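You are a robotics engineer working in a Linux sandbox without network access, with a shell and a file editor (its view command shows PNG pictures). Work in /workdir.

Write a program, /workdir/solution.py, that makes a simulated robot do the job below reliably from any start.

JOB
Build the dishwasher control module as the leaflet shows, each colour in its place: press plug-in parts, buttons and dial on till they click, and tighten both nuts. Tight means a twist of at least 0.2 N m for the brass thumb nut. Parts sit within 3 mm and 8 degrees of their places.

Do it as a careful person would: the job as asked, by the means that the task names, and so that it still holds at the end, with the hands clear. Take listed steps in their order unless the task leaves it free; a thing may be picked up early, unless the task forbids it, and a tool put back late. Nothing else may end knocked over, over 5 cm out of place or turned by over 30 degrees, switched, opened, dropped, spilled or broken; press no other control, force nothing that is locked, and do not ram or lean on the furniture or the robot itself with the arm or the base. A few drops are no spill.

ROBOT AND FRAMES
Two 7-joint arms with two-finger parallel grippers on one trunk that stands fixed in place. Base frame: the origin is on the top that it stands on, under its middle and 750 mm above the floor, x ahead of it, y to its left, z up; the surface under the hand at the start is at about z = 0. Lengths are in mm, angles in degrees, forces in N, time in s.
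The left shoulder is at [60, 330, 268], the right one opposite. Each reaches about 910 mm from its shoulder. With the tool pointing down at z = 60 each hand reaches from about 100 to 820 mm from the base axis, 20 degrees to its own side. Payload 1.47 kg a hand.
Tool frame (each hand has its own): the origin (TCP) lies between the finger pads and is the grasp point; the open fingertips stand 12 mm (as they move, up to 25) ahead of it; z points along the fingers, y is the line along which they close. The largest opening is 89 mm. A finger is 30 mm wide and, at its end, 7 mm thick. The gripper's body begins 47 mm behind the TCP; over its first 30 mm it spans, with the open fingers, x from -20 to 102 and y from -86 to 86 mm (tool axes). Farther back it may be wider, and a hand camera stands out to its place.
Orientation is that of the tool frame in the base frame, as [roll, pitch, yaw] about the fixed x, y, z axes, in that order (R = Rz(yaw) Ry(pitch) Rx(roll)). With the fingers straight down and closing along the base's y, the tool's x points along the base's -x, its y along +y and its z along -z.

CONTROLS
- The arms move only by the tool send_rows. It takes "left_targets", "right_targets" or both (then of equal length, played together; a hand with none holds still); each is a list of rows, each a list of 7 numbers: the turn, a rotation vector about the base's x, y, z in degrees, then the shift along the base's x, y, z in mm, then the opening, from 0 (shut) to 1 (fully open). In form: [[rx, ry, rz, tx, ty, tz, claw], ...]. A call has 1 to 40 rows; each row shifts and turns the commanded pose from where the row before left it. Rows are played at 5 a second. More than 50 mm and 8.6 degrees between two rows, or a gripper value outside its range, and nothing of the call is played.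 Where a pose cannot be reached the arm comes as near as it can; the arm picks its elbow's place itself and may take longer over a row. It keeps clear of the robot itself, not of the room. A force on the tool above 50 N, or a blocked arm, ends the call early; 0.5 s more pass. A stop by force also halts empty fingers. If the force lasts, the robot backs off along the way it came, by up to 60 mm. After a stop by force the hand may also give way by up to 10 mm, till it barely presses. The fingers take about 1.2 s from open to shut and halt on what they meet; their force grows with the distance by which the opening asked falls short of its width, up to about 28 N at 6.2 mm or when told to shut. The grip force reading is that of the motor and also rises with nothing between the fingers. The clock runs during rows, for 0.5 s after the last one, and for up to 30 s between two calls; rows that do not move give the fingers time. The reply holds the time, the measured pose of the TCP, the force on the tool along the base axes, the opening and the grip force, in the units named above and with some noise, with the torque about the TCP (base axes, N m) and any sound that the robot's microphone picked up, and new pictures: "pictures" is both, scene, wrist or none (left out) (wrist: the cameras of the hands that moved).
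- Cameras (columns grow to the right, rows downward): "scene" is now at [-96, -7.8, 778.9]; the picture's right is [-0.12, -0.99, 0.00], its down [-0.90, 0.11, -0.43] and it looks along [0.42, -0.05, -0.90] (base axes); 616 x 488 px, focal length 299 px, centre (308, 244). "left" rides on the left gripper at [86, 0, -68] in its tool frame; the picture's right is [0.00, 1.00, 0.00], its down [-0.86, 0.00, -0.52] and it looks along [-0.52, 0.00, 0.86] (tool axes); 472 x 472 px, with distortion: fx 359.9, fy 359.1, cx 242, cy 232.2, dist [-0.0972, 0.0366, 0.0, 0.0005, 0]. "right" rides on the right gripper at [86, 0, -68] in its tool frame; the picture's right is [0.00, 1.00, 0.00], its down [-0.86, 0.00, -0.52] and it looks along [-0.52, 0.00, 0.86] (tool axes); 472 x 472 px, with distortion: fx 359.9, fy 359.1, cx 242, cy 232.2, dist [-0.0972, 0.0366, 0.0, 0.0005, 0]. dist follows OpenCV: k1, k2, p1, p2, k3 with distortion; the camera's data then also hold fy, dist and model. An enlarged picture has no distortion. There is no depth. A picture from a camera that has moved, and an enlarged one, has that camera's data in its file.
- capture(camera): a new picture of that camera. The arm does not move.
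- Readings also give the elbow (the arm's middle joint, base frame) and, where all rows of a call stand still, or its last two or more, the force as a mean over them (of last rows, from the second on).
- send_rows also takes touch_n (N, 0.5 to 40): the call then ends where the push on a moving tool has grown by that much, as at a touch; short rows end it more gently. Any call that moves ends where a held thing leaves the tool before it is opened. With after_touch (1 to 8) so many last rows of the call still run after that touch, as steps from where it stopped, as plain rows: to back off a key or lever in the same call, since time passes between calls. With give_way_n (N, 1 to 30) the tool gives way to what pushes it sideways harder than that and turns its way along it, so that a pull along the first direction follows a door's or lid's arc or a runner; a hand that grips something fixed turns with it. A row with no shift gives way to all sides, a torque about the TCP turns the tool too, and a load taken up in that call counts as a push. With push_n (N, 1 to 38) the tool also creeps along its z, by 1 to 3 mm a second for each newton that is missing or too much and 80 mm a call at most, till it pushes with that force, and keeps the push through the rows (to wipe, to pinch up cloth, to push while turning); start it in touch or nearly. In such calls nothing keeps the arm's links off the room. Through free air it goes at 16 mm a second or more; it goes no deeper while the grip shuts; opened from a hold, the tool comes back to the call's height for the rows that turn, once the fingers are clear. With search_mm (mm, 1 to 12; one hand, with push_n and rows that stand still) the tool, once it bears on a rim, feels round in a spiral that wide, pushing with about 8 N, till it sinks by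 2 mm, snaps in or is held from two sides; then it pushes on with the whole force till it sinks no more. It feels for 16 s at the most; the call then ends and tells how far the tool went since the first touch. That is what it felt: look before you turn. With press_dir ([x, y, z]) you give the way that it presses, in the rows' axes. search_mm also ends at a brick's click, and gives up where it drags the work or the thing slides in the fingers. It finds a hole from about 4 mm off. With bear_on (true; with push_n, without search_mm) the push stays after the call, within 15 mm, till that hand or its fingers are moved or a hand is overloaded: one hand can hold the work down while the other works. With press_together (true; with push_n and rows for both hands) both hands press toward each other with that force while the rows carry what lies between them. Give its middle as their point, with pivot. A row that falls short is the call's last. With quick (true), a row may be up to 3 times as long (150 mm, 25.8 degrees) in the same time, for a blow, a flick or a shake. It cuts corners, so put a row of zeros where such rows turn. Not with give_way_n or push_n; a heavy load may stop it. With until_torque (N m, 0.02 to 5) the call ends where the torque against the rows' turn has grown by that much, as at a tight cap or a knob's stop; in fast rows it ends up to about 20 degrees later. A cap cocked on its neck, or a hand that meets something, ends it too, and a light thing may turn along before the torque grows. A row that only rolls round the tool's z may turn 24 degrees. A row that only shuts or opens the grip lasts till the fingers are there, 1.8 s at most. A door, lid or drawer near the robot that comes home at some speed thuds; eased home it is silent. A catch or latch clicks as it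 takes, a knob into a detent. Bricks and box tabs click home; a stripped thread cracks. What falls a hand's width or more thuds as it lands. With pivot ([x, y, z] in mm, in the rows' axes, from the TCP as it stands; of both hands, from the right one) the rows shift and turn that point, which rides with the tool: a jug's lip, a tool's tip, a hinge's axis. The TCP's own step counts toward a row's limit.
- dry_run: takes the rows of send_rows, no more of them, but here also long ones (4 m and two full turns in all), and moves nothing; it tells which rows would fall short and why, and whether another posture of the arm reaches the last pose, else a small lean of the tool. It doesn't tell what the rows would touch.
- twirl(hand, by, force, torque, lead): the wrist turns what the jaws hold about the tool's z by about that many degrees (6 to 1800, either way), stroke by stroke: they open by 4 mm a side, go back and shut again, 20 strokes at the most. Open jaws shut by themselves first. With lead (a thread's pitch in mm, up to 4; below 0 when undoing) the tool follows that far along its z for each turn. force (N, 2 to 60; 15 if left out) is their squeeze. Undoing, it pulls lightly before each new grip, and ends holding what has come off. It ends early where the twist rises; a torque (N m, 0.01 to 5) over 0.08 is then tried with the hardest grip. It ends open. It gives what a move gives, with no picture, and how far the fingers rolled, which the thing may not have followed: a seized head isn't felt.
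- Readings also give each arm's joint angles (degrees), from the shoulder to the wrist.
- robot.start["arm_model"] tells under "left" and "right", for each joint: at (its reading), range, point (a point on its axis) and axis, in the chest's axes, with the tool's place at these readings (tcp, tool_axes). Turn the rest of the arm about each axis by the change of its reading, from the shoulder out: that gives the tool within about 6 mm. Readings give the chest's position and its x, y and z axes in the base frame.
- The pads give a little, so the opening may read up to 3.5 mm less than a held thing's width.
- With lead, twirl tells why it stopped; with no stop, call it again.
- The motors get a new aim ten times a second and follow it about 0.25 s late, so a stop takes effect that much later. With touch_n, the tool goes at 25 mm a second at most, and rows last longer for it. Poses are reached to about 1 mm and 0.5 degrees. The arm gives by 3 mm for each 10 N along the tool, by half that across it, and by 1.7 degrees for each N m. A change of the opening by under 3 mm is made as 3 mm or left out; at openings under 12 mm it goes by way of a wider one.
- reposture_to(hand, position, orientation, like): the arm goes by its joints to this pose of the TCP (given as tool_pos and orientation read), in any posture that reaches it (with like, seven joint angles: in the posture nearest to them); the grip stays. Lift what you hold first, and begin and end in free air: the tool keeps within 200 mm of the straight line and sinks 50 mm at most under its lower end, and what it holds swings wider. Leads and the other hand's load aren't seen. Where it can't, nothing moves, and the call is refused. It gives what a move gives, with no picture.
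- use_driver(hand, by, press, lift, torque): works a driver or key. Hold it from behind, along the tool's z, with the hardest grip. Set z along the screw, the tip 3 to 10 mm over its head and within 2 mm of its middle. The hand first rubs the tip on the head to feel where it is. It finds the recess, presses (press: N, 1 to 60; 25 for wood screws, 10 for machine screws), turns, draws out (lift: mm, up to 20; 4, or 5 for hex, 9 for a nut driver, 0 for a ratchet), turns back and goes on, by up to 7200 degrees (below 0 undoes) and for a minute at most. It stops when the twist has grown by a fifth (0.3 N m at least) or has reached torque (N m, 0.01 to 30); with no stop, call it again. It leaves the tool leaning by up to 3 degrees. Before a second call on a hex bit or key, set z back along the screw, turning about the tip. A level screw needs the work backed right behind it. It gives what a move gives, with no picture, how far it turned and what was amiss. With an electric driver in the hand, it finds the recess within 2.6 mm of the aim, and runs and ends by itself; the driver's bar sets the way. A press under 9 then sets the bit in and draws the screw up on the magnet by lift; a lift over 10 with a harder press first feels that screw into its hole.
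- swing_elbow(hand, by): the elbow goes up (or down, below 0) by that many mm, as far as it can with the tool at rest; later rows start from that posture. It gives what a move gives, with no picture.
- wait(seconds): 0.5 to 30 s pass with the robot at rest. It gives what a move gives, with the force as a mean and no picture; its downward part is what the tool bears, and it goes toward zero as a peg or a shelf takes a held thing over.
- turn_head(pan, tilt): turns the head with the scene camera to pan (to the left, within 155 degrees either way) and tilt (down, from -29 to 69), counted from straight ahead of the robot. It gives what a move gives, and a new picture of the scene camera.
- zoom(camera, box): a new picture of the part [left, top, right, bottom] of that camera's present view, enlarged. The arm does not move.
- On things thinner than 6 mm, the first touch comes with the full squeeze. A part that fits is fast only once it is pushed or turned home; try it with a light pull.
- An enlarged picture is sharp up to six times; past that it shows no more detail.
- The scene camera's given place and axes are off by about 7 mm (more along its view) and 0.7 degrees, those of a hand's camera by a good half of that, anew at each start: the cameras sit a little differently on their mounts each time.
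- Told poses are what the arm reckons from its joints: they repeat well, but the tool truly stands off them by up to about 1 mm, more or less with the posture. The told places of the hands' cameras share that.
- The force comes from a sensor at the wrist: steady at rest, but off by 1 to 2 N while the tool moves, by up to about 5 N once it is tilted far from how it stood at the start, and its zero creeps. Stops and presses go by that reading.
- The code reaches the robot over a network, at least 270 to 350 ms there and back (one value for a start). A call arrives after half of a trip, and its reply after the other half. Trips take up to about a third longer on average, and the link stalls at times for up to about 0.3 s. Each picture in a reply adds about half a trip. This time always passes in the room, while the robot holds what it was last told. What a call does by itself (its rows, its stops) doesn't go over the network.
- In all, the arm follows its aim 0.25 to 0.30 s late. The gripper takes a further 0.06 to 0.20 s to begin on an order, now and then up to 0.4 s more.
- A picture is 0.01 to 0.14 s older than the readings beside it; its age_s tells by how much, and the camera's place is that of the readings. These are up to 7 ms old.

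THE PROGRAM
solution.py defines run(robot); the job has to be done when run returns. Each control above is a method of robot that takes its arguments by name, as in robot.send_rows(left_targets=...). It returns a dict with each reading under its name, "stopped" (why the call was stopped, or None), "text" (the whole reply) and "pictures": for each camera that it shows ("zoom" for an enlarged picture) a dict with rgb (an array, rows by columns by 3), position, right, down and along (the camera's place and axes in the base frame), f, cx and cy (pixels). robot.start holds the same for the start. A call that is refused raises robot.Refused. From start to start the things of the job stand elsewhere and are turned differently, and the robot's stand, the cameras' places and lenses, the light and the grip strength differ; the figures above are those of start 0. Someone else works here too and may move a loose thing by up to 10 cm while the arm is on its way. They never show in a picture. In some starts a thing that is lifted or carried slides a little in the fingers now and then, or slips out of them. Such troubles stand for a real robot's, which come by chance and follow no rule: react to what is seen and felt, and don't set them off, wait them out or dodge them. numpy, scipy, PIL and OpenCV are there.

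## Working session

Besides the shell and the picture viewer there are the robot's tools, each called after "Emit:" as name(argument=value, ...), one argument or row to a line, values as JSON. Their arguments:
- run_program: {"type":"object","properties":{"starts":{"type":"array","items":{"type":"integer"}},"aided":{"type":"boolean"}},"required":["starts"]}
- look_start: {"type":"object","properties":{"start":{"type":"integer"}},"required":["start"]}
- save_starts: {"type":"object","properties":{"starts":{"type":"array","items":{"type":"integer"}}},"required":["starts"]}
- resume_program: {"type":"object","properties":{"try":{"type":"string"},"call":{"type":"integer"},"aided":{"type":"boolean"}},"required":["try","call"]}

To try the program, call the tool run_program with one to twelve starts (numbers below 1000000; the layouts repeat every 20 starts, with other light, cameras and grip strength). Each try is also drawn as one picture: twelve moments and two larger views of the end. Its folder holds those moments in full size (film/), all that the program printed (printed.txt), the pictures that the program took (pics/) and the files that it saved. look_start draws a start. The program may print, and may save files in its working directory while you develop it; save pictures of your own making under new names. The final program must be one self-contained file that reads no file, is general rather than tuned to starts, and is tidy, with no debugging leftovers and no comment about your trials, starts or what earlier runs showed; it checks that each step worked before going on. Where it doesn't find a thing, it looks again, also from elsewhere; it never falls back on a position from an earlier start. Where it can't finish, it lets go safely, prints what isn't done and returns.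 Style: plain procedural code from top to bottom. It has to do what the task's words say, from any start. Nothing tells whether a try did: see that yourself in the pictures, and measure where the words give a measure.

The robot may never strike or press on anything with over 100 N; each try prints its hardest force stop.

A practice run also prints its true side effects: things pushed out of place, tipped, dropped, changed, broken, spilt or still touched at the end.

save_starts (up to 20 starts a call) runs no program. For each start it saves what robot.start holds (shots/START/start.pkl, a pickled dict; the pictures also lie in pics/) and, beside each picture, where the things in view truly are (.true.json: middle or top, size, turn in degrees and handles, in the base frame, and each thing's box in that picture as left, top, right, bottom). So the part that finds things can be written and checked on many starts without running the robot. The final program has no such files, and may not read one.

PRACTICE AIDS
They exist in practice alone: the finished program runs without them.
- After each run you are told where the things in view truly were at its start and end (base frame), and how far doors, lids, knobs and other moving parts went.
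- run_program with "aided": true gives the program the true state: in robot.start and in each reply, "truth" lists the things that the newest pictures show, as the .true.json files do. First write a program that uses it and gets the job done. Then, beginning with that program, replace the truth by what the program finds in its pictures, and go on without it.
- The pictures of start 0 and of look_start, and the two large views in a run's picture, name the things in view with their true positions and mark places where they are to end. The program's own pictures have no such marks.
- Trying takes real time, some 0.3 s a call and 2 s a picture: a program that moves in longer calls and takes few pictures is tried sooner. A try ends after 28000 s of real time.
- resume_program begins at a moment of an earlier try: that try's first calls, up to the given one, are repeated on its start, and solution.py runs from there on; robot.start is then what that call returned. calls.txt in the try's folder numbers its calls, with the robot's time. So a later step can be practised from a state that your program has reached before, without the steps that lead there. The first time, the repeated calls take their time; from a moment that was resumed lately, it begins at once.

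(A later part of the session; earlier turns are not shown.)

```bash
cd /workdir/dev/sol; cat c_search.py d_reach.py
```

```text
# ---------------------------------------------------------------------------------------------
# Making out the things on the bench
# ---------------------------------------------------------------------------------------------

SURE = .53
CLUTTER_LEVELS = 0, 45, 90
CELL = 2
MAP_CORNER = np.array([-100, -860])
MAP_SIZE = 460, 860
MAP_PLACES = np.indices(MAP_SIZE).transpose(1, 2, 0) * CELL + MAP_CORNER


def cells_of(points):
    """The map's rows and columns under these points."""
    cells = np.round((np.asarray(points)[..., :2] - MAP_CORNER) / CELL).astype(int)
    return cells[..., 0].clip(0, MAP_SIZE[0] - 1), cells[..., 1].clip(0, MAP_SIZE[1] - 1)


def distances_from(place):
    return np.linalg.norm(MAP_PLACES - place[:2], axis=2)


def round_kernel(radius):
    return cv2.getStructuringElement(cv2.MORPH_ELLIPSE, (2 * round(radius / CELL) + 1,) * 2)


def grown(image, radius):
    return cv2.dilate(image.astype(np.float32), round_kernel(radius))


def depth_inside(region):
    return cv2.distanceTransform(region.astype(np.uint8), cv2.DIST_L2, 3) * CELL


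def onto_map(view, image, z):
    """An image of this view as it lies on the level z, and which cells of the map it shows."""
    points = np.insert(MAP_PLACES.reshape(-1, 2), 2, z, axis=1)
    seen = in_sight(view, points).reshape(MAP_SIZE)
    values = sample(image, project(view, points).reshape(*MAP_SIZE, 2))
    return values, cv2.erode(seen.astype(np.uint8), round_kernel(8)) > 0


def peaks_of(values, spacing, least):
    """Cells whose values stand above their surroundings, the highest first."""
    cells = np.argwhere((values == cv2.dilate(values, round_kernel(spacing))) & (values > least))
    return cells[np.argsort(-values[tuple(cells.T)])]


def height_map(things):
    """A map of the tops of these things."""
    angles = np.radians(np.arange(0, 360, 30))
    rims = np.array([(1, 1), (1, -1), (-1, 1), (-1, -1)]), np.c_[np.cos(angles), np.sin(angles)]
    hulls = [carry(thing["pose"], [(x + a * width / 2, y + b * depth / 2, z)
                                   for a, b in rims[rounded] for z in (low, high)])
             for thing in things for x, y, width, depth, low, high, rounded in spec_of(thing["name"])["solids"]]
    heights = np.zeros(MAP_SIZE, np.float32)
    for corners in sorted(hulls, key=lambda corners: corners[:, 2].max()):
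        outline = np.round((corners[:, :2] - MAP_CORNER)[:, ::-1] / CELL * 16).astype(np.int32)
        cv2.fillConvexPoly(heights, cv2.convexHull(outline), corners[:, 2].max(), shift=4)
    return heights


def support_under(place):
    """The height of what a thing at this place rests on."""
    half = np.array(LARGE["tray"]["size"]) / 2
    offsets = [carry(inverse(tray["pose"]), [*place[:2], 0])[:2] for tray in STATE["trays"]]
    return TRAY_TOP if any((np.abs(offset) < half).all() for offset in offsets) else 0


def hsv_of(rgb):
    hue, saturation, brightness = np.moveaxis(cv2.cvtColor(rgb.reshape(1, -1, 3), cv2.COLOR_RGB2HSV), 2, 0)
    return [channel.reshape(rgb.shape[:-1]) for channel in (wrap(hue), saturation, brightness)]


def has_colour(name, rgb):
    ranges = COLOURS[name.split()[0]]
    return np.all([(low <= value) & (value <= high) for value, (low, high) in zip(hsv_of(rgb), ranges)], 0)


def likeness(name, view):
    """From 0 to 1: how far each pixel has the colour of this large thing's border."""
    hue, saturation, brightness = hsv_of(view["rgb"])
    dark = (2.2 - 2.5 * brightness / np.percentile(brightness, 85)).clip(0, 1)
    if name == "board":
        return (hue > 95) & (hue < 175) & (saturation > .3)
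    if name == "tray":
        return np.where((hue > 10) & (hue < 50) & (saturation > .35), 1, dark / 2)
    return dark * (saturation < .35)


def rough_places(name, views):
    """Scores and poses at which a rectangle of a large thing's size and colour stands out."""
    total, count = np.zeros((2, *MAP_SIZE), np.float32)
    for view in views:
        values, seen = onto_map(view, likeness(name, view).astype(np.float32), 25 if name == "fascia" else 10)
        total, count = total + values * seen, count + seen
    share = np.where(count > 0, total / np.maximum(count, 1), .3).astype(np.float32)
    offsets = np.indices((201, 201)).transpose(1, 2, 0) * CELL - 100 * CELL
    half, angles, scores = np.array(spec_of(name)["size"]) / 2, np.arange(0, 180, 3), []
    for angle in angles:
        beyond = (np.abs(offsets @ turn("z", angle)[:2, :2]) - half).max(2)
        inside, around = (beyond < 0) & (beyond > -14), (beyond > 0) & (beyond < 14)
        scores.append(cv2.filter2D(share, -1, inside / inside.sum() - around / around.sum()))
    scores = np.array(scores)
    cells = [(i, j) for i, j in peaks_of(scores.max(0), 100, .25) if abs(MAP_PLACES[i, j, 1]) < 620]
    return [(scores[:, i, j].max(), shift(*MAP_PLACES[i, j], 0) @ turn("z", angles[scores[:, i, j].argmax()]))
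            for i, j in cells[:3]]


def best_view(name, views, pose):
    return max(views, key=lambda view: in_sight(view, carry(pose, shape_of(name)["points"])).sum())


def fit_large(name, view, guess, span, lift=0):
    """Fits a large thing that lies flat, either way round."""
    return best_of([fit_flat(view, shape_of(name), guess @ turn("z", way), span, (-2, -1, 0, 1, 2), 1.5,
                             (9, 9, lift, 0, 0, 5), 6) for way in (0, 180)], guess)


def surety(name, view, quality, pose):
    """A fit's quality, but for the fascia, whose outline is the housing's, no more than that of its face."""
    face = make_shape(LARGE["fascia"]["solids"][1:], 3)
    return min(quality, fit_quality(match_edges(view, face, pose, .8)) + .1) if name == "fascia" else quality


def leanings(pose, leans):
    """The pose leant by each of these angles in each of eight directions."""
    return [nudged(pose, np.r_[0, 0, 0, lean * np.cos(way), lean * np.sin(way), 0], np.eye(3))
            for lean in leans for way in np.arange(8 if lean else 1) * np.pi / 4]


def at_height(view, pose, z):
    """The pose brought to this height along its line of sight."""
    return shift(*on_level(view, project(view, pose[:3, 3]), z) - pose[:3, 3]) @ pose


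def fit_fallen(view, name, place):
    """Fits a large thing that lies near this place, at any turn and maybe propped up on something."""
    shape, level, fits = shape_of(name), np.eye(3)[:2], []
    guesses = [shift(*place[:2], z) @ turn("z", angle) for z in (10, 40) for angle in range(0, 360, 3)]
    rough = []
    for pose in likely_placings(view, shape, guesses, 100, 4, level):
        if len(rough) < 4 and not any(alike(at_height(view, pose, other[2, 3]), other, 12, 5) for other in rough):
            rough.append(pose)
    for pose in rough:
        guesses = [guess for z in range(5, 70, 10) for guess in leanings(at_height(view, pose, z), (0, 7, 14, 21))]
        fits += [refine(view, shape, start, np.full(6, 20), reaches=(4, 3, 3, 2, 2, 1.2, .8))
                 for start in likely_placings(view, shape, guesses, 10, 2, level)[:5]]
    return best_of(fits, shift(*place))


def find_large(name, views):
    """The pose of a large thing, or None."""
    guesses, fits = [guess for _, guess in rough_places(name, views)], []
    for guess in guesses:
        guess = raised(guess, 0 if name == "unit" else support_under(guess[:3, 3]))
        view = best_view(name, views, guess)
        quality, pose = fit_large(name, view, guess, 12, 2 if STATE["calibrated"] else 8)
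        fits.append((surety(name, view, quality, pose), pose))
    for guess in [STATE["fallen"][name], *guesses] if name in STATE["fallen"] else []:
        if best_of(fits, None)[0] < .55:
            view = best_view(name, views, guess)
            quality, pose = fit_fallen(view, name, guess[:3, 3])
            fits.append((surety(name, view, quality, pose), pose))
    quality, pose = best_of(fits, None)
    return pose if quality > .48 else None


def enclosure(view):
    """For each pixel, the weakest of the edges that it meets within a part's width all round."""
    weakest = np.inf
    for angle in np.radians(np.arange(0, 360, 22.5)):
        cos, sin = float(np.cos(angle)), float(np.sin(angle))
        ray = cv2.line(np.zeros((41, 41), np.uint8), (20 + round(2 * cos), 20 + round(2 * sin)),
                       (20 + round(17 * cos), 20 + round(17 * sin)), 1)
        slope = np.linalg.norm(cos * view["slope_u"] + sin * view["slope_v"], axis=2)
        weakest = np.minimum(weakest, cv2.dilate(slope, ray).clip(0))
    return np.sqrt(weakest)


def blob_scores(views):
    """A map of how clearly every view shows a small closed outline at each place."""
    closed = np.full(MAP_SIZE, np.inf, np.float32)
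    for view in views:
        values, seen = onto_map(view, cv2.GaussianBlur(enclosure(view), (0, 0), 2), 14)
        view["remoteness"] = np.where(seen, distances_from(eye_of(view)[:3, 3]), np.inf)
        closed[seen] = np.minimum(closed[seen], values[seen])
    closed[np.isinf(closed)] = 0
    return cv2.GaussianBlur(closed, (0, 0), 1.5)


def clutter_maps(views, known):
    """For each level, where no view sees through to bare bench: other things, and what lies beyond."""
    clear, shown = np.zeros((len(CLUTTER_LEVELS), *MAP_SIZE), bool), np.zeros(MAP_SIZE, bool)
    for view in views:
        slope = np.sqrt((view["slope_u"] ** 2 + view["slope_v"] ** 2).sum(2))
        values, seen = onto_map(view, slope / (1.5 + view["faint"]), 0)
        edges = cv2.dilate((values > 1).astype(np.uint8), round_kernel(5)) > 0
        _, patches = cv2.connectedComponents((seen & (known | ~edges)).astype(np.uint8), connectivity=4)
        bare, eye = np.isin(patches, patches[known & seen]) & (patches > 0), eye_of(view)[:3, 3]
        clear |= [bare[cells_of(eye[:2] + (MAP_PLACES - eye[:2]) * eye[2] / (eye[2] - z))] for z in CLUTTER_LEVELS]
        shown |= seen
    near_robot = MAP_PLACES[..., 0] < 300
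    _, patches, sizes, _ = cv2.connectedComponentsWithStats((~clear[0] & (shown | ~near_robot)).astype(np.uint8))
    large = sizes[:, 2:4].max(1) * CELL > 80
    return large[patches] & (patches > 0) & ~np.logical_or.accumulate(clear)


def rest_poses(name, place):
    """The ways in which a small part can rest at this place."""
    width, depth, height = spec_of(name)["size"]
    ways = [(height, np.eye(4)), (depth, turn("x", 90))]
    if not is_round(name):
        ways.append((width, turn("y", 90)))
    if not spec_of(name)["marked"]:
        ways.append((height, turn("x", 180)))
    return [shift(*place[:2], support_under(place) + tall / 2) @ way for tall, way in ways]


def fit_resting(view, name, rest, span):
    """Fits a small part that rests in this way, at any turn."""
    spec, on_end = spec_of(name), abs(rest[2, 2]) > .7
    spins = on_end and is_round(name)
    angles = (0,) if spins else np.arange(0, 180 if on_end or spec["marked"] else 360, 160 / max(spec["size"]))
    return fit_flat(view, shape_of(name), rest, span, angles, slack=(9, 9, .5, 1, 1, 0 if spins else 9))


def fit_leaning(view, name, pose):
    """Fits a small part that is propped up on something, near this pose."""
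    guesses = [raised(guess, lean / 8) for lean in (12, 24) for guess in leanings(pose, [lean])]
    placings = likely_placings(view, shape_of(name), guesses, 6, 1, np.eye(3)[:2])[:4]
    return best_of([refine(view, shape_of(name), start, (9, 9, 2, 9, 9, 9)) for start in placings], pose)


def upper_colours(view, name, pose):
    """Colours from round the face that a part turns upward."""
    half = np.array(spec_of(name)["size"]) / 2
    up = np.abs(pose[2, :3]).argmax()
    angles = np.radians(np.arange(0, 360, 10))
    ring = np.insert(np.c_[np.cos(angles), np.sin(angles)], up, 0, axis=1)
    if is_round(name):
        points = ring * half * (.7 if up == 2 else (.58, .58, .7))
    else:
        points = ring / np.abs(ring).max(1, keepdims=True) * (half - 1.1)
    points[:, up] = np.sign(pose[2, up]) * (half[up] - (1 if is_round(name) and up < 2 else .3))
    return sample(view["rgb"], project(view, carry(pose, points)))


def right_way_round(view, name, pose):
    """The pose with its ends changed over if the mark, or its absence, on the nearer end says so."""
    spec = spec_of(name)
    if not spec["marked"]:
        return pose
    end = 1 if carry(inverse(pose), eye_of(view)[:3, 3])[2] > 0 else -1
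    grid = (np.indices((21, 21)).reshape(2, -1).T - 10) / 10 * .82
    reach = np.linalg.norm(grid, axis=1) if is_round(name) else np.abs(grid).max(1)
    points = np.c_[grid * spec["size"][:2] / 2, np.full(len(grid), spec["size"][2] / 2 * end)]
    tones = 16 * np.sqrt(sample(cv2.GaussianBlur(view["rgb"], (0, 0), 2), project(view, carry(pose, points))))
    unlike = np.linalg.norm(tones - np.median(tones[(reach > .7) & (reach < .85)], 0), axis=1)
    has_mark = np.percentile(unlike[reach < .65], 93) > 34
    return pose if has_mark == (end == spec["marked"]) else pose @ turn("x", 180)


def identify(view, place, names, span):
    """The part of one of these names that the view shows within span of the place, or None."""
    around = np.c_[(np.indices((17, 17)).reshape(2, -1).T - 8) * 1.5 + place[:2], np.full(289, 15)]
    colours = sample(view["rgb"], project(view, around))
    names = [name for name in names if has_colour(name, colours).sum() > 12]
    found = []
    for kind in {name.split()[-1] for name in names}:
        for rest in rest_poses(kind, place):
            pose = fit_resting(view, kind, rest, span)[1]
            quality, colours = all_round_quality(view, shape_of(kind), pose), upper_colours(view, kind, pose)
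            found += [dict(name=name, pose=pose, quality=quality, merit=evidence(view, shape_of(kind), pose, quality))
                      for name in names if name.endswith(kind) and has_colour(name, colours).mean() > .7]
    found.sort(key=lambda thing: -thing["merit"])
    for thing in found[:2] if found and found[0]["quality"] < SURE else []:
        pose = fit_leaning(view, thing["name"], thing["pose"])[1]
        quality = all_round_quality(view, shape_of(thing["name"]), pose)
        if quality > found[0]["quality"] + .1:
            found[0] = dict(thing, pose=pose, quality=quality)
    if not found or found[0]["quality"] < .45:
        return None
    return dict(found[0], pose=right_way_round(view, found[0]["name"], found[0]["pose"]))


def colour_patches(views, name, z):
    """A map of how far the views show a part's colour round each place on this level."""
    shares = np.zeros(MAP_SIZE, np.float32)
    for view in views:
        values, seen = onto_map(view, has_colour(name, view["rgb"]).astype(np.float32), z)
        shares = np.maximum(shares, values * seen)
    return cv2.GaussianBlur(shares, (0, 0), 4 / CELL)


def fits_in_any_attitude(view, name, place):
    """Fits of a small part near this place, however it lies and at a height still unknown, the best first."""
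    shape, guesses, fits = shape_of(name), [], []
    for rest in rest_poses(name, place):
        for angle in range(0, 1 if is_round(name) and abs(rest[2, 2]) > .7 else 180, 15):
            guesses += leanings(shift(*place) @ turn("z", angle) @ shift(*-rest[:3, 3]) @ rest, (0, 14, 28, 42))
    for start in likely_placings(view, shape, guesses, 10.5, 1.5, np.eye(3)[:2])[:30]:
        pose = refine(view, shape, start, (9, 9, 1, 20, 20, 20), reaches=(2.5, 2, 1.2, .8))[1]
        quality = all_round_quality(view, shape, pose)
        if quality > .33 and has_colour(name, upper_colours(view, name, pose)).mean() > .55:
            fits.append((quality, pose))
    return sorted(fits, key=lambda fit: -fit[0])[:8]


def fit_from_two_sides(view, other, name, pose):
    """Finds how far along the one view's line of sight the other view shows a part, and fits it to both."""
    guesses = [at_height(view, pose, pose[2, 3] + z) for z in range(-20, 31, 2)]
    return best_of([refine(other, shape_of(name), start, np.full(6, 20), reaches=(2.5, 2, 1.2, .8), other_views=[view])
                    for start in likely_placings(other, shape_of(name), guesses, 1.5, 1.5, np.eye(3)[:2])[:2]], pose)
# ---------------------------------------------------------------------------------------------
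# Choosing poses that the arms reach and that have room
# ---------------------------------------------------------------------------------------------

ELBOW_SIDES = np.array([0, 60, -60, 120, -120, 180, -180, 230, -230])
JOINT_MARGINS = np.array([25, 20, 30, 12, 30, 20, 25])
HOVER = 85
CLUTTER_HEIGHT = 280
BARRED = 100


def shoulder_of(hand):
    return carry(STATE["chest"], STATE["arms"][hand]["point"][0])


def joints_of(hand):
    return np.array(STATE["reading"][hand + "_joint angles"], float)


def arm_frames(hand, joints):
    """For rows of joint angles: the tool's poses, and the joints' places and axes."""
    model, frames, places, axes = STATE["arms"][hand], np.tile(STATE["chest"], (len(joints), 1, 1)), [], []
    for point, axis, angles in zip(model["point"], model["axis"], (joints - model["at"]).T):
        places.append(frames[:, :3] @ np.r_[point, 1])
        axes.append(frames[:, :3, :3] @ axis)
        step = np.tile(np.eye(4), (len(joints), 1, 1))
        step[:, :3, :3] = Rotation.from_rotvec(np.outer(angles, axis), degrees=True).as_matrix()
        step[:, :3, 3] = point - step[:, :3, :3] @ point
        frames = frames @ step
    tool = shift(*model["tcp"])
    tool[:3, :3] = np.transpose(model["tool_axes"])
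    return frames @ tool, np.stack(places, 1), np.stack(axes, 1)


def wrist_offsets(hand, tools):
    return tools[:, :3, 3] - 200 * tools[:, :3, 2] - shoulder_of(hand)


def solve_arm(hand, tools, joints, sides=None):
    """Joint angles for these tool poses, with the elbow so far to the side, and what each falls short by."""
    across = np.cross((0, 0, 1), wrist_offsets(hand, tools))
    across /= np.linalg.norm(across, axis=1, keepdims=True)
    for _ in range(30):
        now, places, axes = arm_frames(hand, joints)
        side = ((places[:, 3] - shoulder_of(hand)) * across).sum(1)
        sides = side if sides is None else sides
        miss = np.c_[(tools - now)[:, :3, 3], 200 * np.radians(turn_between(now, tools)), .3 * (sides - side)]
        swing = np.cross(axes, places[:, 3:4] - places) @ across[:, :, None] * (np.arange(7) < 3)[:, None]
        slopes = np.concatenate([np.cross(axes, now[:, None, :3, 3] - places), 200 * axes, .3 * swing], 2)
        normal = slopes @ slopes.transpose(0, 2, 1) + 50 * np.eye(7)
        step = np.degrees(np.linalg.solve(normal, slopes @ miss[..., None]))[..., 0]
        joints = joints + step * 15 / np.maximum(np.abs(step).max(1, keepdims=True), 15)
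    return joints, np.linalg.norm(miss[:, :6], axis=1)


def room_maps(leaving=None):
    """The heights of what the hands keep clear of: as they are, and with a close and a wide margin."""
    things = [thing for thing in STATE["things"] + STATE["trays"] if thing is not leaving]
    if STATE["unit"] is not None:
        things.append(dict(name="unit", pose=STATE["unit"]))
    heights = height_map(things)
    for place, radius, top in [(np.zeros(2), 35, 800)] + [(shoulder_of(hand), 60, 330) for hand in HANDS]:
        heights[distances_from(place) < 66] = 20
        heights[distances_from(place) < radius] = top
    return dict(heights=heights, close=grown(heights, 2), wide=grown(heights, 10) + 4)


def block_points(low, high, spacing):
    lines = [np.linspace(a, b, int(np.ceil(abs(b - a) / spacing)) + 1) for a, b in zip(low, high)]
    return np.stack(np.meshgrid(*lines), -1).reshape(-1, 3)


@lru_cache
def hand_points(width, gap):
    """Points through the fingers, as they open from this width by the gap a side, and through the rest."""
    inner, outer, tip = width / 2, width / 2 + gap, tip_length(width)
    finger = np.vstack([block_points((-15, inner, tip - back), (15, outer + 7 + back / 6, tip - back), 4)
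                        for back in (0, 10, 20)])
    wrist = block_points((-55, -55, -150), (55, 55, -78), 16)
    body = [block_points((-20, -outer - 30, -77), (20, outer + 30, tip - 34), 16),
            block_points((20, -22, -95), (110, 22, -50), 16), wrist[np.hypot(*wrist[:, :2].T) < 58]]
    return np.vstack([finger, finger * (1, -1, 1)]), np.vstack(body)


def crowding(room, points, heights="wide"):
    """The cost of having these points, or each row of them, where they are."""
    cells, levels = cells_of(points), np.searchsorted(CLUTTER_LEVELS[1:], points[..., 2] - 8)
    intrusion = (STATE["clutter"][(levels, *cells)] * (points[..., 2] < CLUTTER_HEIGHT)).max(-1)
    intrusion = np.maximum(intrusion - 10 * (heights == "close"), 0)
    return BARRED * (points[..., 2] < room[heights][cells]).any(-1) + np.minimum(intrusion ** 2 / 8, 50 + intrusion / 4)


def hand_crowding(room, tool, width, gap):
    fingers, body = hand_points(round(width), gap)
    return max(crowding(room, carry(tool, fingers), "close"), crowding(room, carry(tool, body)))


def link_points(places):
    """Points round the lower forearm and the wrist, for rows of joint places."""
    middles = [places[:, 5] + share * (places[:, end] - places[:, 5]) for end, share in product((3, 6), (0, .2, .4))]
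    around = np.array([(40, 0, -20), (-40, 0, -20), (0, 40, -20), (0, -40, -20), (0, 0, -55)])
    return (np.stack(middles, 1)[:, :, None] + around).reshape(len(places), -1, 3)


def postures(hand, tools, room, hover):
    """For each tool pose, the cost of the best posture for it and for hovering over it, and the latter."""
    model, count = STATE["arms"][hand], len(ELBOW_SIDES)
    sense, (lowest, highest) = model["axis"][0][2], np.transpose(model["range"])
    bearings = heading(wrist_offsets(hand, tools).T)
    joints = np.repeat([(sense * bearing, -25, 0, 140, 0, 60, sense * wrap(bearing - azimuth_of(tool)))
                        for bearing, tool in zip(bearings, tools)], count, 0)
    sides = np.tile(ELBOW_SIDES, len(tools))
    costs = np.abs(sides) / 60
    for lift in (0, hover):
        joints, short = solve_arm(hand, raised(np.repeat(tools, count, 0), lift), joints, sides)
        if lift == 0:
            over = np.abs(wrap(joints[:, 2])) > 120
            joints[over, :3] = joints[over, :3] * (1, -1, 1) + (180, 0, 180)
            joints = wrap(joints)
            costs += np.maximum(np.abs(joints[:, 4]) - 100, 0) / 2
            costs += crowding(room, link_points(arm_frames(hand, joints)[1]))
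        margins = np.minimum(joints - lowest, highest - joints)
        costs += (np.maximum(JOINT_MARGINS - margins, 0) ** 2).sum(1) / 80 + BARRED * (margins.min(1) < 2) + 10 * short
    costs += np.abs(joints - joints_of(hand)).sum(1) / 150
    best = costs.reshape(-1, count).argmin(1) + count * np.arange(len(tools))
    return costs[best], joints[best]


def column_cost(hand, tool):
    """The cost of having a hand near the robot's columns, where the arms move badly or not at all."""
    places = carry(tool, [(0, 0, -100), CAMERA_PLACE])[:, :2]
    own, other = [np.linalg.norm(places - shoulder_of(side)[:2], axis=1)
                  for side in sorted(HANDS, key=lambda side: side != hand)]
    return (max(0, 230 - own[0]) + max(0, 205 - other[0]) + max(0, 150 - other[1])) / 3


def keeps_off_itself(hand, tool):
    """Whether the robot takes a pose near its own columns; it can be asked while the other hand is parked."""
    if any(who == hand and alike(tool, pose, 8, 6) for who, pose in STATE["refusals"]):
        return False
    if STATE["out"] - {hand} or min(np.hypot(*(tool[:3, 3] - shoulder_of(side))[:2]) for side in HANDS) > 240:
        return True
    for pose in (tool, raised(tool, HOVER)):
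        row = [*turn_between(tool_pose(hand), pose), *(pose - tool_pose(hand))[:3, 3], STATE["claw"][hand]]
        if "no clear posture" in call("dry_run", **{hand + "_targets": [list(map(float, row))]})["text"]:
            STATE["refusals"].append((hand, tool))
            return False
    return True


def cheapest(hand, options, room, best=None):
    """Of options with a tool pose, a width, a gap and a cost, the one that costs least all told."""
    best, rated = best or dict(cost=BARRED), []
    for option in options:
        if option["cost"] >= best["cost"]:
            continue
        tool = option["tool"]
        failures = sum(who == hand and alike(raised(tool, (pose - tool)[2, 3]), pose, 15, 20)
                       for who, pose in STATE["failures"])
        stretch = max(0, np.linalg.norm(wrist_offsets(hand, tool[None])) - 620) / 8
        tightness = column_cost(hand, tool) + hand_crowding(room, tool, option["width"], option["gap"])
        rated.append(dict(option, hand=hand, cost=option["cost"] + 15 * failures + stretch + tightness))
    rated.sort(key=lambda option: option["cost"])
    while rated and rated[0]["cost"] < best["cost"] - 2:
        batch, rated = rated[:24], rated[24:]
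        costs, joints = postures(hand, np.array([option["tool"] for option in batch]), room, HOVER)
        costs += [option["cost"] for option in batch]
        for index in np.argsort(costs):
            if costs[index] < best["cost"] and keeps_off_itself(hand, batch[index]["tool"]):
                best = dict(batch[index], cost=costs[index], joints=joints[index])
    return best
```

```bash
cd /workdir/dev/sol; cat e_move.py f_stock.py
```

```text
# ---------------------------------------------------------------------------------------------
# Moving and taking pictures
# ---------------------------------------------------------------------------------------------

OPEN_LEVEL = 320
TRAVEL_LEVELS = 110, 150, 200, 260, OPEN_LEVEL, 400
SHELF_FRONT, SHELF_UNDERSIDE = 470, 635


def call(control, **arguments):
    """Uses one of the robot's controls, and notes the readings, a click, and a thing that got away."""
    reply = getattr(STATE["robot"], control)(**arguments)
    if "left_tool_pos" in reply:
        STATE["reading"] = reply
    STATE["clicked"] |= "snap" in str(reply.get("heard"))
    load = STATE["load"]
    if load and ("left the tool" in str(reply.get("stopped")) or opening_of(load["hand"]) < load["width"] / 2):
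        STATE["load"] = None
        STATE["fallen"][load["name"]] = tool_pose(load["hand"]) @ load["hold"]
        STATE["stale"] = True
        if not is_small(load["name"]):
            STATE["things"] = []
        raise Setback(f"the {load['name']} slipped out of the fingers")
    return reply


def play(hand, rows, **options):
    rows = [[*map(float, row), STATE["claw"][hand]] for row in rows]
    return call("send_rows", **{hand + "_targets": rows}, **options)


def set_jaws(hand, opening):
    STATE["claw"][hand] = float(min(opening / FULL_OPENING, 1))
    play(hand, np.zeros((1, 6)))


def push(hand, force, rows=8):
    """Presses along the fingers, giving way to the sides."""
    play(hand, np.zeros((rows, 6)), push_n=force, give_way_n=1)


def glide(hand, goal, step=40, **options):
    """Moves the tool along a straight line; tells whether it got there."""
    now = tool_pose(hand)
    move = np.r_[turn_between(now, goal), (goal - now)[:3, 3]]
    count = min(39, int(max(np.linalg.norm(move[:3]) / 8, np.linalg.norm(move[3:]) / step)) + 1)
    reply = play(hand, [move / count] * count + [np.zeros(6)], **options)
    return not reply["stopped"] and alike(tool_pose(hand), goal, 3, 3)


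def go(hand, goal, step=40):
    if not glide(hand, goal, step):
        STATE["failures"].append((hand, goal))
        raise Setback(f"the {hand} hand didn't get where it was sent")


def lift(hand, height):
    glide(hand, raised(tool_pose(hand), height), 25)


def swept_points(hand):
    """Points through a hand and what it holds, in the tool's frame."""
    points, load = list(hand_points(round(opening_of(hand)), 0)), STATE["load"]
    if load and load["hand"] == hand:
        points.append(carry(load["hold"], shape_of(load["name"])["points"]))
    return np.vstack(points)


def route_is_clear(hand, stops, room):
    """Whether the arm and its load pass clear of all, the wall shelf too, as the joints run from stop to stop."""
    joints = np.vstack([np.linspace(start, end, 16) for start, end in zip(stops, stops[1:])])
    (tools, places, _), points = arm_frames(hand, joints), swept_points(hand)
    wrists = tools[:, :3, 3] - 250 * tools[:, :3, 2]
    places = np.concatenate([places, wrists[:, None]], 1)
    if ((places[..., 0] + 45 > SHELF_FRONT) & (places[..., 2] + 60 > SHELF_UNDERSIDE)).any():
        return False
    costs = np.array([crowding(room, carry(raised(tool, -20), points)) for tool in tools])
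    return costs.max() < BARRED and costs.max() <= max(costs[0], costs[-1]) + 4


def at_level(pose, level):
    return raised(pose, max(0, level - pose[2, 3]))


def routes(hand, goal, joints):
    """Routes to a goal as poses and joint angles: clear ones from low to high, then any over everything."""
    room, doubtful = room_maps(), []
    for level, via in product(TRAVEL_LEVELS, (None, "middle", "home")):
        poses, seeds = [at_level(tool_pose(hand), level), at_level(goal, level)], [joints_of(hand), joints]
        if via == "middle":
            seeds.insert(1, np.mean(seeds, 0))
            poses.insert(1, arm_frames(hand, seeds[1][None])[0][0])
            poses[1][:3, 3] = (poses[0] + poses[2])[:3, 3] / 2
        if via == "home":
            poses.insert(1, shift(*shoulder_of(hand)[:2] * (1, .5) + (260, 0), level) @ pointing(0))
            seeds.insert(1, postures(hand, poses[1][None], room, 0)[1][0])
        stops, short = solve_arm(hand, np.array(poses), np.array(seeds))
        poses = np.where(short[:, None, None] < 2, poses, arm_frames(hand, stops)[0])
        if short.max() < 50 and route_is_clear(hand, stops, room):
            yield poses, stops
        elif level == OPEN_LEVEL and (not STATE["load"] or is_small(STATE["load"]["name"])):
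            doubtful.append((poses, stops))
    yield from doubtful


def follow(hand, poses, stops):
    """Rises to the first pose of a route and goes on by the joints; tells whether the robot took it."""
    if poses[0][2, 3] > tool_pose(hand)[2, 3] + 3:
        lift(hand, poses[0][2, 3] - tool_pose(hand)[2, 3])
    for pose, joints in zip(poses[1:], stops[1:]):
        angles = Rotation.from_matrix(pose[:3, :3]).as_euler("xyz", degrees=True)
        try:
            reply = call("reposture_to", hand=hand, position=pose[:3, 3].tolist(), orientation=angles.tolist(),
                         like=joints.tolist())
        except STATE["robot"].Refused:
            return False
        if reply["stopped"]:
            raise Setback(f"the {hand} hand was stopped on its way")
    return True


def travel(hand, goal, joints):
    """Takes the tool through free air to a goal, in this posture and no higher than it has to."""
    clear_the_way(hand)
    STATE["out"] |= {hand}
    near = alike(tool_pose(hand), goal, 30, 25) and np.abs(joints - joints_of(hand)).max() < 60
    if not near and not any(follow(hand, *route) for route in islice(routes(hand, goal, joints), 5)):
        STATE["failures"].append((hand, goal))
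        raise Setback(f"the {hand} hand found no way")
    if not alike(tool_pose(hand), goal, 2, 2):
        go(hand, goal)


def visit(hand, goal):
    """Takes the tool to a pose in free air, in whichever posture suits."""
    if not alike(tool_pose(hand), goal, 3, 3):
        travel(hand, goal, postures(hand, goal[None], room_maps(), 0)[1][0])


def park(hand):
    side = np.sign(shoulder_of(hand)[1])
    visit(hand, shift(*shoulder_of(hand)[:2] + (170, 330 * side), 340) @ pointing(60 * side))
    STATE["out"] -= {hand}


def clear_the_way(hand):
    """Parks the other hand, if it is out."""
    own, others = STATE["out"] & {hand}, STATE["out"] - {hand}
    STATE["out"] = set()
    try:
        for other in others:
            park(other)
    finally:
        STATE["out"] |= own


def looking_at(point, azimuth, tilt, distance):
    """The tool's pose for a camera that looks at this point."""
    return shift(*point) @ pointing(azimuth, tilt) @ shift(*-CAMERA_PLACE - distance * CAMERA_AXES[:, 2])


def photograph(hand):
    return make_view(hand, call("capture", camera=hand)["pictures"][hand])


def close_up(hand, point, size):
    """An enlarged picture of a square of this size round a point."""
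    lens = dict(STATE["lens"][hand], told=tool_pose(hand) @ STATE["lens"][hand]["on_tool"])
    edge = len(lens["rgb"])
    half = np.clip(size / 2 * pixels_per_mm(lens, point), edge / 12, edge / 2)
    middle = project(lens, point).clip(half, edge - half)
    reply = call("zoom", camera=hand, box=np.r_[middle - half, middle + half].tolist())
    return make_view(hand, reply["pictures"]["zoom"])
# ---------------------------------------------------------------------------------------------
# Taking stock
# ---------------------------------------------------------------------------------------------

STATIONS = {"right": (-600, -380, -160), "left": (60, 270, 500)}
STATION_ROWS = (345, 420, 28), (455, 435, 36)
STATION_SHIFTS = (0, 0), (-45, 60), (40, -60)


def survey():
    """Pictures of the bench from above, from other places each time."""
    dx, dy = STATION_SHIFTS[STATE["surveys"] % len(STATION_SHIFTS)]
    STATE["surveys"] += 1
    views = []
    for hand, stations in STATIONS.items():
        for way, (x, z, tilt) in zip((1, -1), reversed(STATION_ROWS)):
            for y in stations[::way]:
                visit(hand, shift(x + dx, y + dy, z) @ pointing(0, tilt) @ shift(*-CAMERA_PLACE))
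                if opening_of(hand) < FULL_OPENING - 5:
                    set_jaws(hand, FULL_OPENING)
                views.append(photograph(hand))
    return views


def unit_close_ups(hand, azimuth):
    """Enlarged pictures of the unit's two ends, with the camera as near to this azimuth as suits the arm."""
    clear_the_way(hand)
    options = [dict(tool=looking_at(STATE["unit"][:3, 3], azimuth + angle, tilt, 340) @ shift(20, 0, 0),
                    width=FULL_OPENING, gap=0, cost=(abs(angle) + abs(tilt - 15)) / 2)
               for angle, tilt in product(range(-60, 61, 15), (15, 28))]
    plan = cheapest(hand, options, room_maps())
    if plan["cost"] >= BARRED:
        raise Setback("the housing can't be viewed")
    travel(hand, plan["tool"], plan["joints"])
    return [close_up(hand, carry(STATE["unit"], (x, 0, 15)), 200) for x in (-80, 80)]


def calibrate_on_housing(hand):
    """Views the empty housing from three sides, which also tells which way round it stands."""
    outward = heading(STATE["unit"][:3, 3] - shoulder_of(hand))
    views = [view for angle in (-80, 0, 80) for view in unit_close_ups(hand, outward + angle)]
    shape, studs = shape_of("housing"), make_shape(STUD_SOLIDS, 2)
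    for span, lift_slack in ((12, 8), (4, 2), (3, 2)):
        fits = [fit_flat(view, shape, STATE["unit"], span, (-1, 0, 1), 1, (9, 9, lift_slack, .5, .5, 5), 8)
                for view in views]
        way = max((0, 180), key=lambda way: sum(fit_quality(match_edges(view, studs, pose @ turn("z", way), 1.5))
                                                for view, (_, pose) in zip(views, fits)))
        quality = min(quality for quality, _ in fits)
        if quality > .3:
            quality, STATE["unit"] = calibrate(hand, views, shape, [pose @ turn("z", way) for _, pose in fits])
    if quality < .45:
        STATE["mount"][hand] = np.eye(4)
        raise Setback("the housing wasn't seen clearly")


def measure_unit(hand, azimuth):
    """Sets the unit's pose by where its two studs are seen."""
    studs = []
    for view, (x, y) in zip(unit_close_ups(hand, azimuth), STUDS):
        quality, pose = fit_flat(view, shape_of("unit"), STATE["unit"], 6, (-1.5, 0, 1.5))
        if quality < .4:
            STATE["stale"] = True
            raise Setback("the housing isn't where it was")
        studs.append(carry(pose, (x, y, 0)))
    STATE["unit"] = (shift(*np.mean(studs, 0)) @ turn("z", heading(studs[1] - studs[0]))
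                     @ shift(*-np.mean(STUDS, 0), 0))


def is_sure(thing):
    return thing.get("quality", 1) >= SURE


def loose_names():
    """The names of the small parts that are still to be fitted."""
    return {step[0] for step in STATE["steps"] if is_small(step[0])}


def needed_and_known():
    """How many things of each name are still to be fitted, and of how many the places are known for sure."""
    return (Counter(step[0] for step in STATE["steps"]),
            Counter(thing["name"] for thing in STATE["things"] if is_sure(thing)))


def missing_names():
    needed, known = needed_and_known()
    return list(needed - known)


def note(thing):
    """Lists a part that has been made out, unless a clearer one is known in the same place."""
    rivals = [other for other in STATE["things"] if apart(thing["pose"], other["pose"]) < 11]
    if all(other.get("quality", 1) < thing["quality"] for other in rivals):
        for other in rivals:
            forget(other)
        STATE["things"].append(thing)


def forget(thing):
    STATE["things"] = [other for other in STATE["things"] if other is not thing]


def lose_track_of(thing):
    """Forgets a thing, and calls for a new survey unless it was a doubtful one."""
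    forget(thing)
    STATE["stale"] |= is_sure(thing)


def covers_unit(thing):
    return (height_map([thing]) * height_map([dict(name="unit", pose=STATE["unit"])])).any()


def find_on_unit(name):
    """Looks from two sides for a part that may have fallen onto the unit."""
    drop, heights = STATE["fallen"][name][:3, 3], height_map([dict(name="unit", pose=STATE["unit"])])
    hand = min(HANDS, key=lambda hand: abs(np.linalg.norm(STATE["unit"][:3, 3] - shoulder_of(hand)) - 520))
    outward, z = heading(STATE["unit"][:3, 3] - shoulder_of(hand)), np.median(heights[heights > 0]) + 12
    shares = colour_patches(unit_close_ups(hand, outward - 50), name, z) * (heights > 0)
    places = [np.r_[MAP_PLACES[i, j], z] for i, j in peaks_of(shares, 8, .35)]
    sightings = []
    for place in sorted(places, key=lambda place: np.linalg.norm((place - drop)[:2]))[:12]:
        view = close_up(hand, place, 80)
        sightings.append((view, fits_in_any_attitude(view, name, place)))
    unit_close_ups(hand, outward + 50)
    found = []
    for view, fits in sightings:
        other = close_up(hand, fits[0][1][:3, 3], 80) if fits else None
        found += [fit_from_two_sides(view, other, name, pose) for _, pose in fits]
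    quality, pose = best_of([(quality, pose) for quality, pose in found
                             if pose[2, 3] - extent(name, pose, UP) / 2 > heights[cells_of(pose[:3, 3])] - 10], None)
    if quality > .42:
        STATE["things"].append(dict(name=name, pose=pose, quality=quality))


def find_parts(views, clutter):
    """Takes a close look at each small outline, the clearest first, until no part is missing."""
    scores = np.maximum(*[blob_scores([view for view in views if view["hand"] == hand]) for hand in HANDS])
    nearest = np.argmin([view["remoteness"] for view in views], 0)
    scores[grown(depth_inside(clutter) > 24, 24) > 0] /= 2
    scores[grown(height_map(STATE["things"] + [dict(name="unit", pose=STATE["unit"])]), 4) > 0] = 0
    scores[grown(height_map([thing for thing in STATE["things"] if is_small(thing["name"])]), 10) > 0] = 0
    for place in (np.zeros(2), *map(shoulder_of, HANDS)):
        scores[distances_from(place) < 72] = 0
    for least, index in product((2.6, 2, 1.6), reversed(range(len(views)))):
        hand = views[index]["hand"]
        while any(map(is_small, missing_names())) and scores[nearest == index].max(initial=0) > least:
            place = MAP_PLACES.reshape(-1, 2)[(scores * (nearest == index)).argmax()]
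            visit(hand, views[index]["tool"])
            thing = identify(close_up(hand, np.r_[place, 14], 80), place, loose_names(), 8)
            scores[distances_from(place) < (5 if thing else 12)] = 0
            if thing:
                note(thing)
                scores[grown(height_map([thing]), 10 if is_sure(thing) else 0) > 0] = 0


def note_clutter(clutter):
    """Keeps, for each level, how deep each place lies in the clutter or its margin; known things don't count."""
    clutter = clutter & (grown(height_map(list(filter(is_sure, STATE["things"]))), 22) == 0)
    for place in (np.zeros(2), *map(shoulder_of, HANDS)):
        clutter &= distances_from(place) > 150
    STATE["clutter"] = np.array([depth_inside(grown(depth_inside(level) > 10, 26) > 0) for level in clutter])


def take_stock():
    """Finds the housing, the trays, whatever else stands about, and the things that are missing."""
    STATE["stale"] = True
    views = survey()
    unit = find_large("unit", views)
    if not STATE["calibrated"]:
        if unit is None:
            raise Setback("the housing wasn't found")
        STATE["unit"] = laid_flat(unit, 0)
        for hand in HANDS:
            calibrate_on_housing(hand)
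        STATE["calibrated"] = True
    elif unit is not None:
        STATE["unit"] = laid_flat(unit, 0) @ turn("z", 180 * (unit[:3, 0] @ STATE["unit"][:3, 0] < 0))
    STATE["trays"] = STATE["trays"] or [
        dict(name="tray", pose=fit_large("tray", best_view("tray", views, guess), guess, 3)[1])
        for score, guess in rough_places("tray", views) if score > .45]
    needed, known = needed_and_known()
    STATE["things"] = [thing for thing in STATE["things"] if is_small(thing["name"]) and is_sure(thing)
                       and known[thing["name"]] <= needed[thing["name"]] and not covers_unit(thing)]
    for name in missing_names():
        pose = None if is_small(name) else find_large(name, views)
        if pose is not None:
            STATE["things"].append(dict(name=name, pose=pose))
            STATE["homes"].setdefault(name, pose)
    covered = height_map(STATE["things"] + STATE["trays"] + [dict(name="unit", pose=STATE["unit"])])
    clutter = clutter_maps(views, grown(covered, 16) > 0)
    note_clutter(clutter)
    for name in set(filter(is_small, missing_names())) & set(STATE["fallen"]):
        find_on_unit(name)
    find_parts(views, clutter[0])
    note_clutter(clutter)
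    STATE["stale"] = False
```

```bash
cd /workdir/dev/sol; cat g_handle.py
```

```text
# ---------------------------------------------------------------------------------------------
# Picking up and setting down
# ---------------------------------------------------------------------------------------------

LEAST_TILT, MOST_TILT = -15, 66
DOUBTFUL_COST = 55


def seat_of(step):
    """The pose that a step's thing is to end in."""
    name, x, y, z = step
    return STATE["unit"] @ shift(x, y, z + (spec_of(name)["size"][2] / 2 if is_small(name) else 0))


def settled(name, pose):
    """How a small part comes to rest if it is let go in this pose."""
    axis = np.abs(pose[2, :3]).argmax()
    levelling = Rotation.align_vectors([UP], [pose[:3, axis] * np.sign(pose[2, axis])])[0]
    pose = nudged(pose, np.r_[0, 0, 0, levelling.as_rotvec(degrees=True)], np.eye(3))
    return raised(pose, support_under(pose[:3, 3]) + extent(name, pose, UP) / 2 - pose[2, 3])


def small_grip(thing, aim, cost, azimuth, tilt, offset, height, gap):
    """A grip with the part so far toward the camera, and the fingertips so high above its foot."""
    name, pose = thing["name"], thing["pose"]
    width = extent(name, pose, pointing(azimuth)[:3, 1])
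    tips = pose[2, 3] - extent(name, pose, UP) / 2 + height + 15 * abs(np.sin(np.radians(tilt)))
    tool = (shift(*pose[:2, 3], tips) @ turn("z", azimuth) @ shift(-offset, 0, 0)
            @ pointing(0, tilt) @ shift(0, 0, -tip_length(width)))
    return dict(thing=thing, aim=aim, tool=tool, width=width, gap=gap, cost=cost + 5 - gap)


def grips_on(thing, aim):
    """Grips to "fit" a thing at once, to "tip" it a quarter turn toward upright, or only to "move" it."""
    name, pose, spec = thing["name"], thing["pose"], spec_of(thing["name"])
    if not is_small(name):
        return [dict(thing=thing, aim=aim, width=spec["width"], gap=8, cost=abs(tilt) / 2,
                     tool=(raised(pose, abs(tilt) / 6) @ shift(*spec["grip"]) @ pointing(spec["heading"] + way, tilt)
                           @ shift(0, 0, -tip_length(spec["width"]))))
                for way, tilt in product((0, 180), (0, LEAST_TILT, 18))
                if aim == ("move" if covers_unit(thing) else "fit")]
    lean, gaps = lean_of(pose), (5, 2.5)
    on_end = abs(lean - 90) > 45
    front = heading(pose[:3, 0 if on_end else 2])
    spins = on_end and is_round(name)
    square = np.arange(0, 360, 15) if spins else (front, front + 180)
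    if aim != "move" and covers_unit(thing):
        return []
    if aim == "fit":
        return [small_grip(thing, aim, extra, azimuth, 0, 0, spec["bare"] + extra, gap)
                for azimuth, extra, gap in product(square, (0, 2), gaps) if lean < 6]
    if aim == "tip":
        tilts = (-3, 3) if is_round(name) else (-10, -3, 3)
        return [small_grip(thing, aim, 2 * tilts.index(tilt) + 2 * (height - 1), azimuth, tilt,
                           extent(name, pose, pointing(azimuth)[:3, 0]) / 2 - 16.5, height, gap)
                for azimuth, tilt, height, gap in product(square if on_end else [front], tilts, (1, 3.8), gaps)
                if lean > 60]
    azimuths = front + np.arange(0, 360, 30 if spins else 90)
    return [small_grip(thing, aim, 22 + abs(tilt) / 8 + abs(offset) / 2 + height, azimuth, tilt,
                       offset - 15 * np.sin(np.radians(tilt)), height, gap)
            for azimuth, tilt, offset, height, gap
            in product(azimuths, (0, LEAST_TILT, 25, 45), (0, -6, 6, -11, 11), (1.5, 4, 7, 9, 13), gaps)
            if not (tilt and abs(offset) > 6) and height < extent(name, pose, UP) - 2.9]


def clear_roll(hand, tool, wrist, way, room):
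    """How far the tool can roll one way round a nut, with its wrist that far round already."""
    width = PARTS["nut"]["size"][0]
    for angle in range(0, 168, 12):
        if way * wrist + angle > 148 or hand_crowding(room, tool @ turn("z", way * (angle + 12)), width, 4) > 12:
            return angle
    return 168


def wrist_angle(hand, tool):
    """About how far the last joint is from its middle in this pose."""
    return wrap(heading(tool[:3, 3] - shoulder_of(hand)) - azimuth_of(tool))


def plan_seating(hand, step, hold, width, room):
    """The best of the turns at which a thing that is held in this way can go into its seat."""
    name, options = step[0], []
    for angle in (range(0, 360, 15) if is_round(name) else (0, 180) if is_small(name) else (0,)):
        tool, cost = seat_of(step) @ turn("z", angle) @ inverse(hold), 0
        if name == "nut":
            wrist = wrist_angle(hand, tool)
            cost = (168 - clear_roll(hand, tool, wrist, 1, room)) / 6 + BARRED * (abs(wrist) > 152)
        options.append(dict(tool=tool, angle=angle, width=width, gap=3, cost=cost))
    return cheapest(hand, options, room)


def seating_handicaps(step):
    """For each hand, how much worse than the other it is placed to seat a small part."""
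    _, depth, height = spec_of(step[0])["size"]
    hold = shift(0, 0, tip_length(depth) + spec_of(step[0])["bare"] - height / 2) @ turn("x", 180)
    room = room_maps()
    costs = {hand: plan_seating(hand, step, hold, depth, room)["cost"] for hand in HANDS}
    return {hand: max(0, cost - min(costs.values()) - 6) for hand, cost in costs.items()}


def plan_grip(thing, step, aims=("fit", "tip", "move")):
    """The cheapest grip on a thing by either hand, counting in what it takes to seat it."""
    room, best = room_maps(thing), dict(cost=BARRED)
    for aim, hand in product(aims, sorted(HANDS, key=lambda hand: hand not in STATE["out"])):
        grips = grips_on(thing, aim)
        for grip in grips:
            grip["cost"] += 2 * (hand not in STATE["out"]) + STATE["handicaps"][hand] * (aim == "fit")
            if not is_small(thing["name"]):
                goal = seat_of(step) if aim == "fit" else raised(STATE["homes"][thing["name"]], 6)
                tool = goal @ inverse(thing["pose"]) @ grip["tool"]
                grip["sequel"] = cheapest(hand, [dict(tool=tool, width=grip["width"], gap=3, cost=0)], room)
                grip["cost"] += grip["sequel"]["cost"]
        best = cheapest(hand, grips, room, best)
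    return best


def plan_next_grip(thing, step):
    """A grip on the thing or, if it is hemmed in, on a part that is in the way."""
    grip = plan_grip(thing, step)
    if grip["cost"] < BARRED and STATE["out"] - {grip["hand"]} and (is_sure(thing) or grip["cost"] < DOUBTFUL_COST):
        clear_the_way(grip["hand"])
        grip = plan_grip(thing, step)
    neighbours = [other for other in STATE["things"] if other is not thing and is_small(other["name"])
                  and is_sure(other) and apart(other["pose"], thing["pose"]) < 60]
    for other in sorted(neighbours, key=lambda other: apart(other["pose"], thing["pose"])):
        if grip["cost"] >= BARRED and is_sure(thing):
            grip = plan_grip(other, step, ("move",))
    if grip["cost"] >= (BARRED if is_sure(thing) or covers_unit(thing) else DOUBTFUL_COST):
        lose_track_of(thing)
        raise Setback(f"the {thing['name']} can't be reached")
    return grip


def look_again(hand, thing, ends_known):
    """Measures a thing's pose from just above it."""
    name, pose = thing["name"], thing["pose"]
    if not is_small(name):
        quality, found = fit_flat(photograph(hand), shape_of(name), pose, 8, np.arange(-3, 4), 1, (9, 9, 2, 2, 2, 5))
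        found = found if quality > .45 else None
    elif covers_unit(thing):
        quality, found = fit_flat(close_up(hand, pose[:3, 3], 80), shape_of(name), pose, 3, slack=(2, 2, .5, 5, 5, 5))
        found = found if quality > .2 else None
    else:
        found = identify(close_up(hand, pose[:3, 3], 80), pose[:3, 3], loose_names(), 9)
        found = found["pose"] if found and found["name"] == name else None
        if found is not None and ends_known and found[:3, 2] @ pose[:3, 2] < -.7:
            found = found @ turn("x", 180)
    if found is None:
        lose_track_of(thing)
        raise Setback(f"the {name} isn't where it was")
    thing["pose"] = found


def hover_over(thing, step):
    """Brings a hand over the next thing to be gripped, and gives the grip as seen from there."""
    grip, ends_known = plan_next_grip(thing, step), False
    for _ in range(3):
        hand, before = grip["hand"], grip["thing"]["pose"]
        travel(hand, raised(grip["tool"], HOVER), grip["joints"])
        look_again(hand, grip["thing"], ends_known)
        ends_known |= before[:3, 2] @ grip["thing"]["pose"][:3, 2] < -.7
        grip = plan_next_grip(thing, step)
        if grip["hand"] == hand and alike(raised(grip["tool"], HOVER), tool_pose(hand), 25, 35):
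            return grip
    travel(grip["hand"], raised(grip["tool"], HOVER), grip["joints"])
    return grip


def take(grip):
    """Closes the fingers on a thing and lifts it."""
    hand, thing, tool, width = grip["hand"], grip["thing"], grip["tool"], grip["width"]
    opening = width + 2 * grip["gap"]
    set_jaws(hand, opening)
    go(hand, raised(tool, 32), 20)
    arrived = glide(hand, raised(tool, 6), 5, touch_n=4) and glide(hand, tool, 3, touch_n=4)
    if arrived:
        set_jaws(hand, 0)
    least = min(spec_of(thing["name"])["size"]) if grip["aim"] == "move" else width
    if not arrived or not min(least, width) - 3 < opening_of(hand) < width + 3:
        lose_track_of(thing)
        STATE["failures"].append((hand, tool))
        set_jaws(hand, opening)
        lift(hand, HOVER)
        raise Setback(f"the fingers didn't get hold of the {thing['name']}")
    forget(thing)
    hold = inverse(tool) @ thing["pose"]
    hold[::2, 3] = (inverse(tool_pose(hand)) @ thing["pose"])[::2, 3]
    down = -turn("z", azimuth_of(tool))[:3, 0] if grip["aim"] == "tip" else -UP
    STATE["load"] = dict(hand=hand, name=thing["name"], width=opening_of(hand), hold=hold,
                         origin=thing["pose"], down=down @ thing["pose"][:3, :3])
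    lift(hand, HOVER)


def let_go(gap):
    load, STATE["load"] = STATE["load"], None
    set_jaws(load["hand"], load["width"] + 2 * gap)


def free_spots(room, near, hands):
    """Roomy places on the bench or a tray that these hands reach, with their costs, the best first."""
    space = depth_inside(np.isin(room["heights"], (0, TRAY_TOP)) & (STATE["clutter"][0] == 0))
    costs = distances_from(near) / 60 + np.maximum(70 - space, 0) / 6
    for hand in hands:
        costs += np.maximum(np.abs(distances_from(shoulder_of(hand)) - 460) - 200, 0) / 8
    usable = ((space > 32) & (MAP_PLACES[..., 0] > 160))[::15, ::15]
    spots = zip(costs[::15, ::15][usable], MAP_PLACES[::15, ::15][usable])
    return sorted(spots, key=lambda spot: spot[0])[:40]


def plan_setting_down(load):
    """The best place and attitude for the hand to leave its load in, with a view to the next grip."""
    hand, name, hold, room = load["hand"], load["name"], load["hold"], room_maps()
    if not is_small(name):
        places = [(0, STATE["homes"][name] @ inverse(hold))]
    else:
        next_hand = min(HANDS, key=lambda other: STATE["handicaps"][other] + 10 * (other != hand))
        down = hold[:3, :3] @ load["down"]
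        tilt = np.clip(np.degrees(np.arctan2(-down[0], down[2])), LEAST_TILT, MOST_TILT)
        spots, places = free_spots(room, (load["origin"] + STATE["unit"])[:2, 3] / 2, {hand, next_hand}), []
        for azimuth in range(0, 360, 30):
            attitude = pointing(azimuth, tilt)
            pose = attitude @ hold
            foot = pose[:3, 3] - UP * extent(name, pose, UP) / 2
            tipping = pointing(heading(pose[:3, 2]), -6)
            for cost, spot in spots:
                place = np.r_[spot, support_under(spot)]
                if abs(pose[2, 2]) < .7:
                    tool = shift(*place + 30 * UP) @ tipping
                    cost += hand_crowding(room, tool, 20, 5) + max(0, abs(wrist_angle(next_hand, tool)) - 130) / 4
                places.append((cost, shift(*place - foot) @ attitude))
    options = [dict(tool=raised(tool, 6), width=load["width"], gap=5, cost=cost) for cost, tool in places]
    return cheapest(hand, options, room)


def set_down():
    """Leaves a small part on a free spot, and a large one where it came from."""
    load = STATE["load"]
    hand, name, plan = load["hand"], load["name"], plan_setting_down(load)
    if plan["cost"] >= BARRED:
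        raise Setback(f"there is no room to set the {name} down")
    travel(hand, raised(plan["tool"], HOVER), plan["joints"])
    go(hand, raised(plan["tool"], 30), 20)
    if glide(hand, plan["tool"], 4, touch_n=4):
        glide(hand, raised(plan["tool"], -12), 1, touch_n=2)
    if is_small(name) and tool_pose(hand)[2, 3] > plan["tool"][2, 3] + 8:
        STATE["failures"].append((hand, plan["tool"]))
        lift(hand, HOVER)
        raise Setback(f"something is in the way of setting the {name} down")
    pose = tool_pose(hand) @ load["hold"]
    STATE["things"].append(dict(name=name, pose=settled(name, pose) if is_small(name) else pose))
    STATE["stale"] |= not is_small(name)
    let_go(5)
    lift(hand, HOVER)


def lower_and_let_go():
    """Leaves the load on whatever is under it."""
    hand = STATE["load"]["hand"]
    glide(hand, raised(tool_pose(hand), -tool_pose(hand)[2, 3]), 5, touch_n=3)
    let_go(5)
    lift(hand, HOVER)
```

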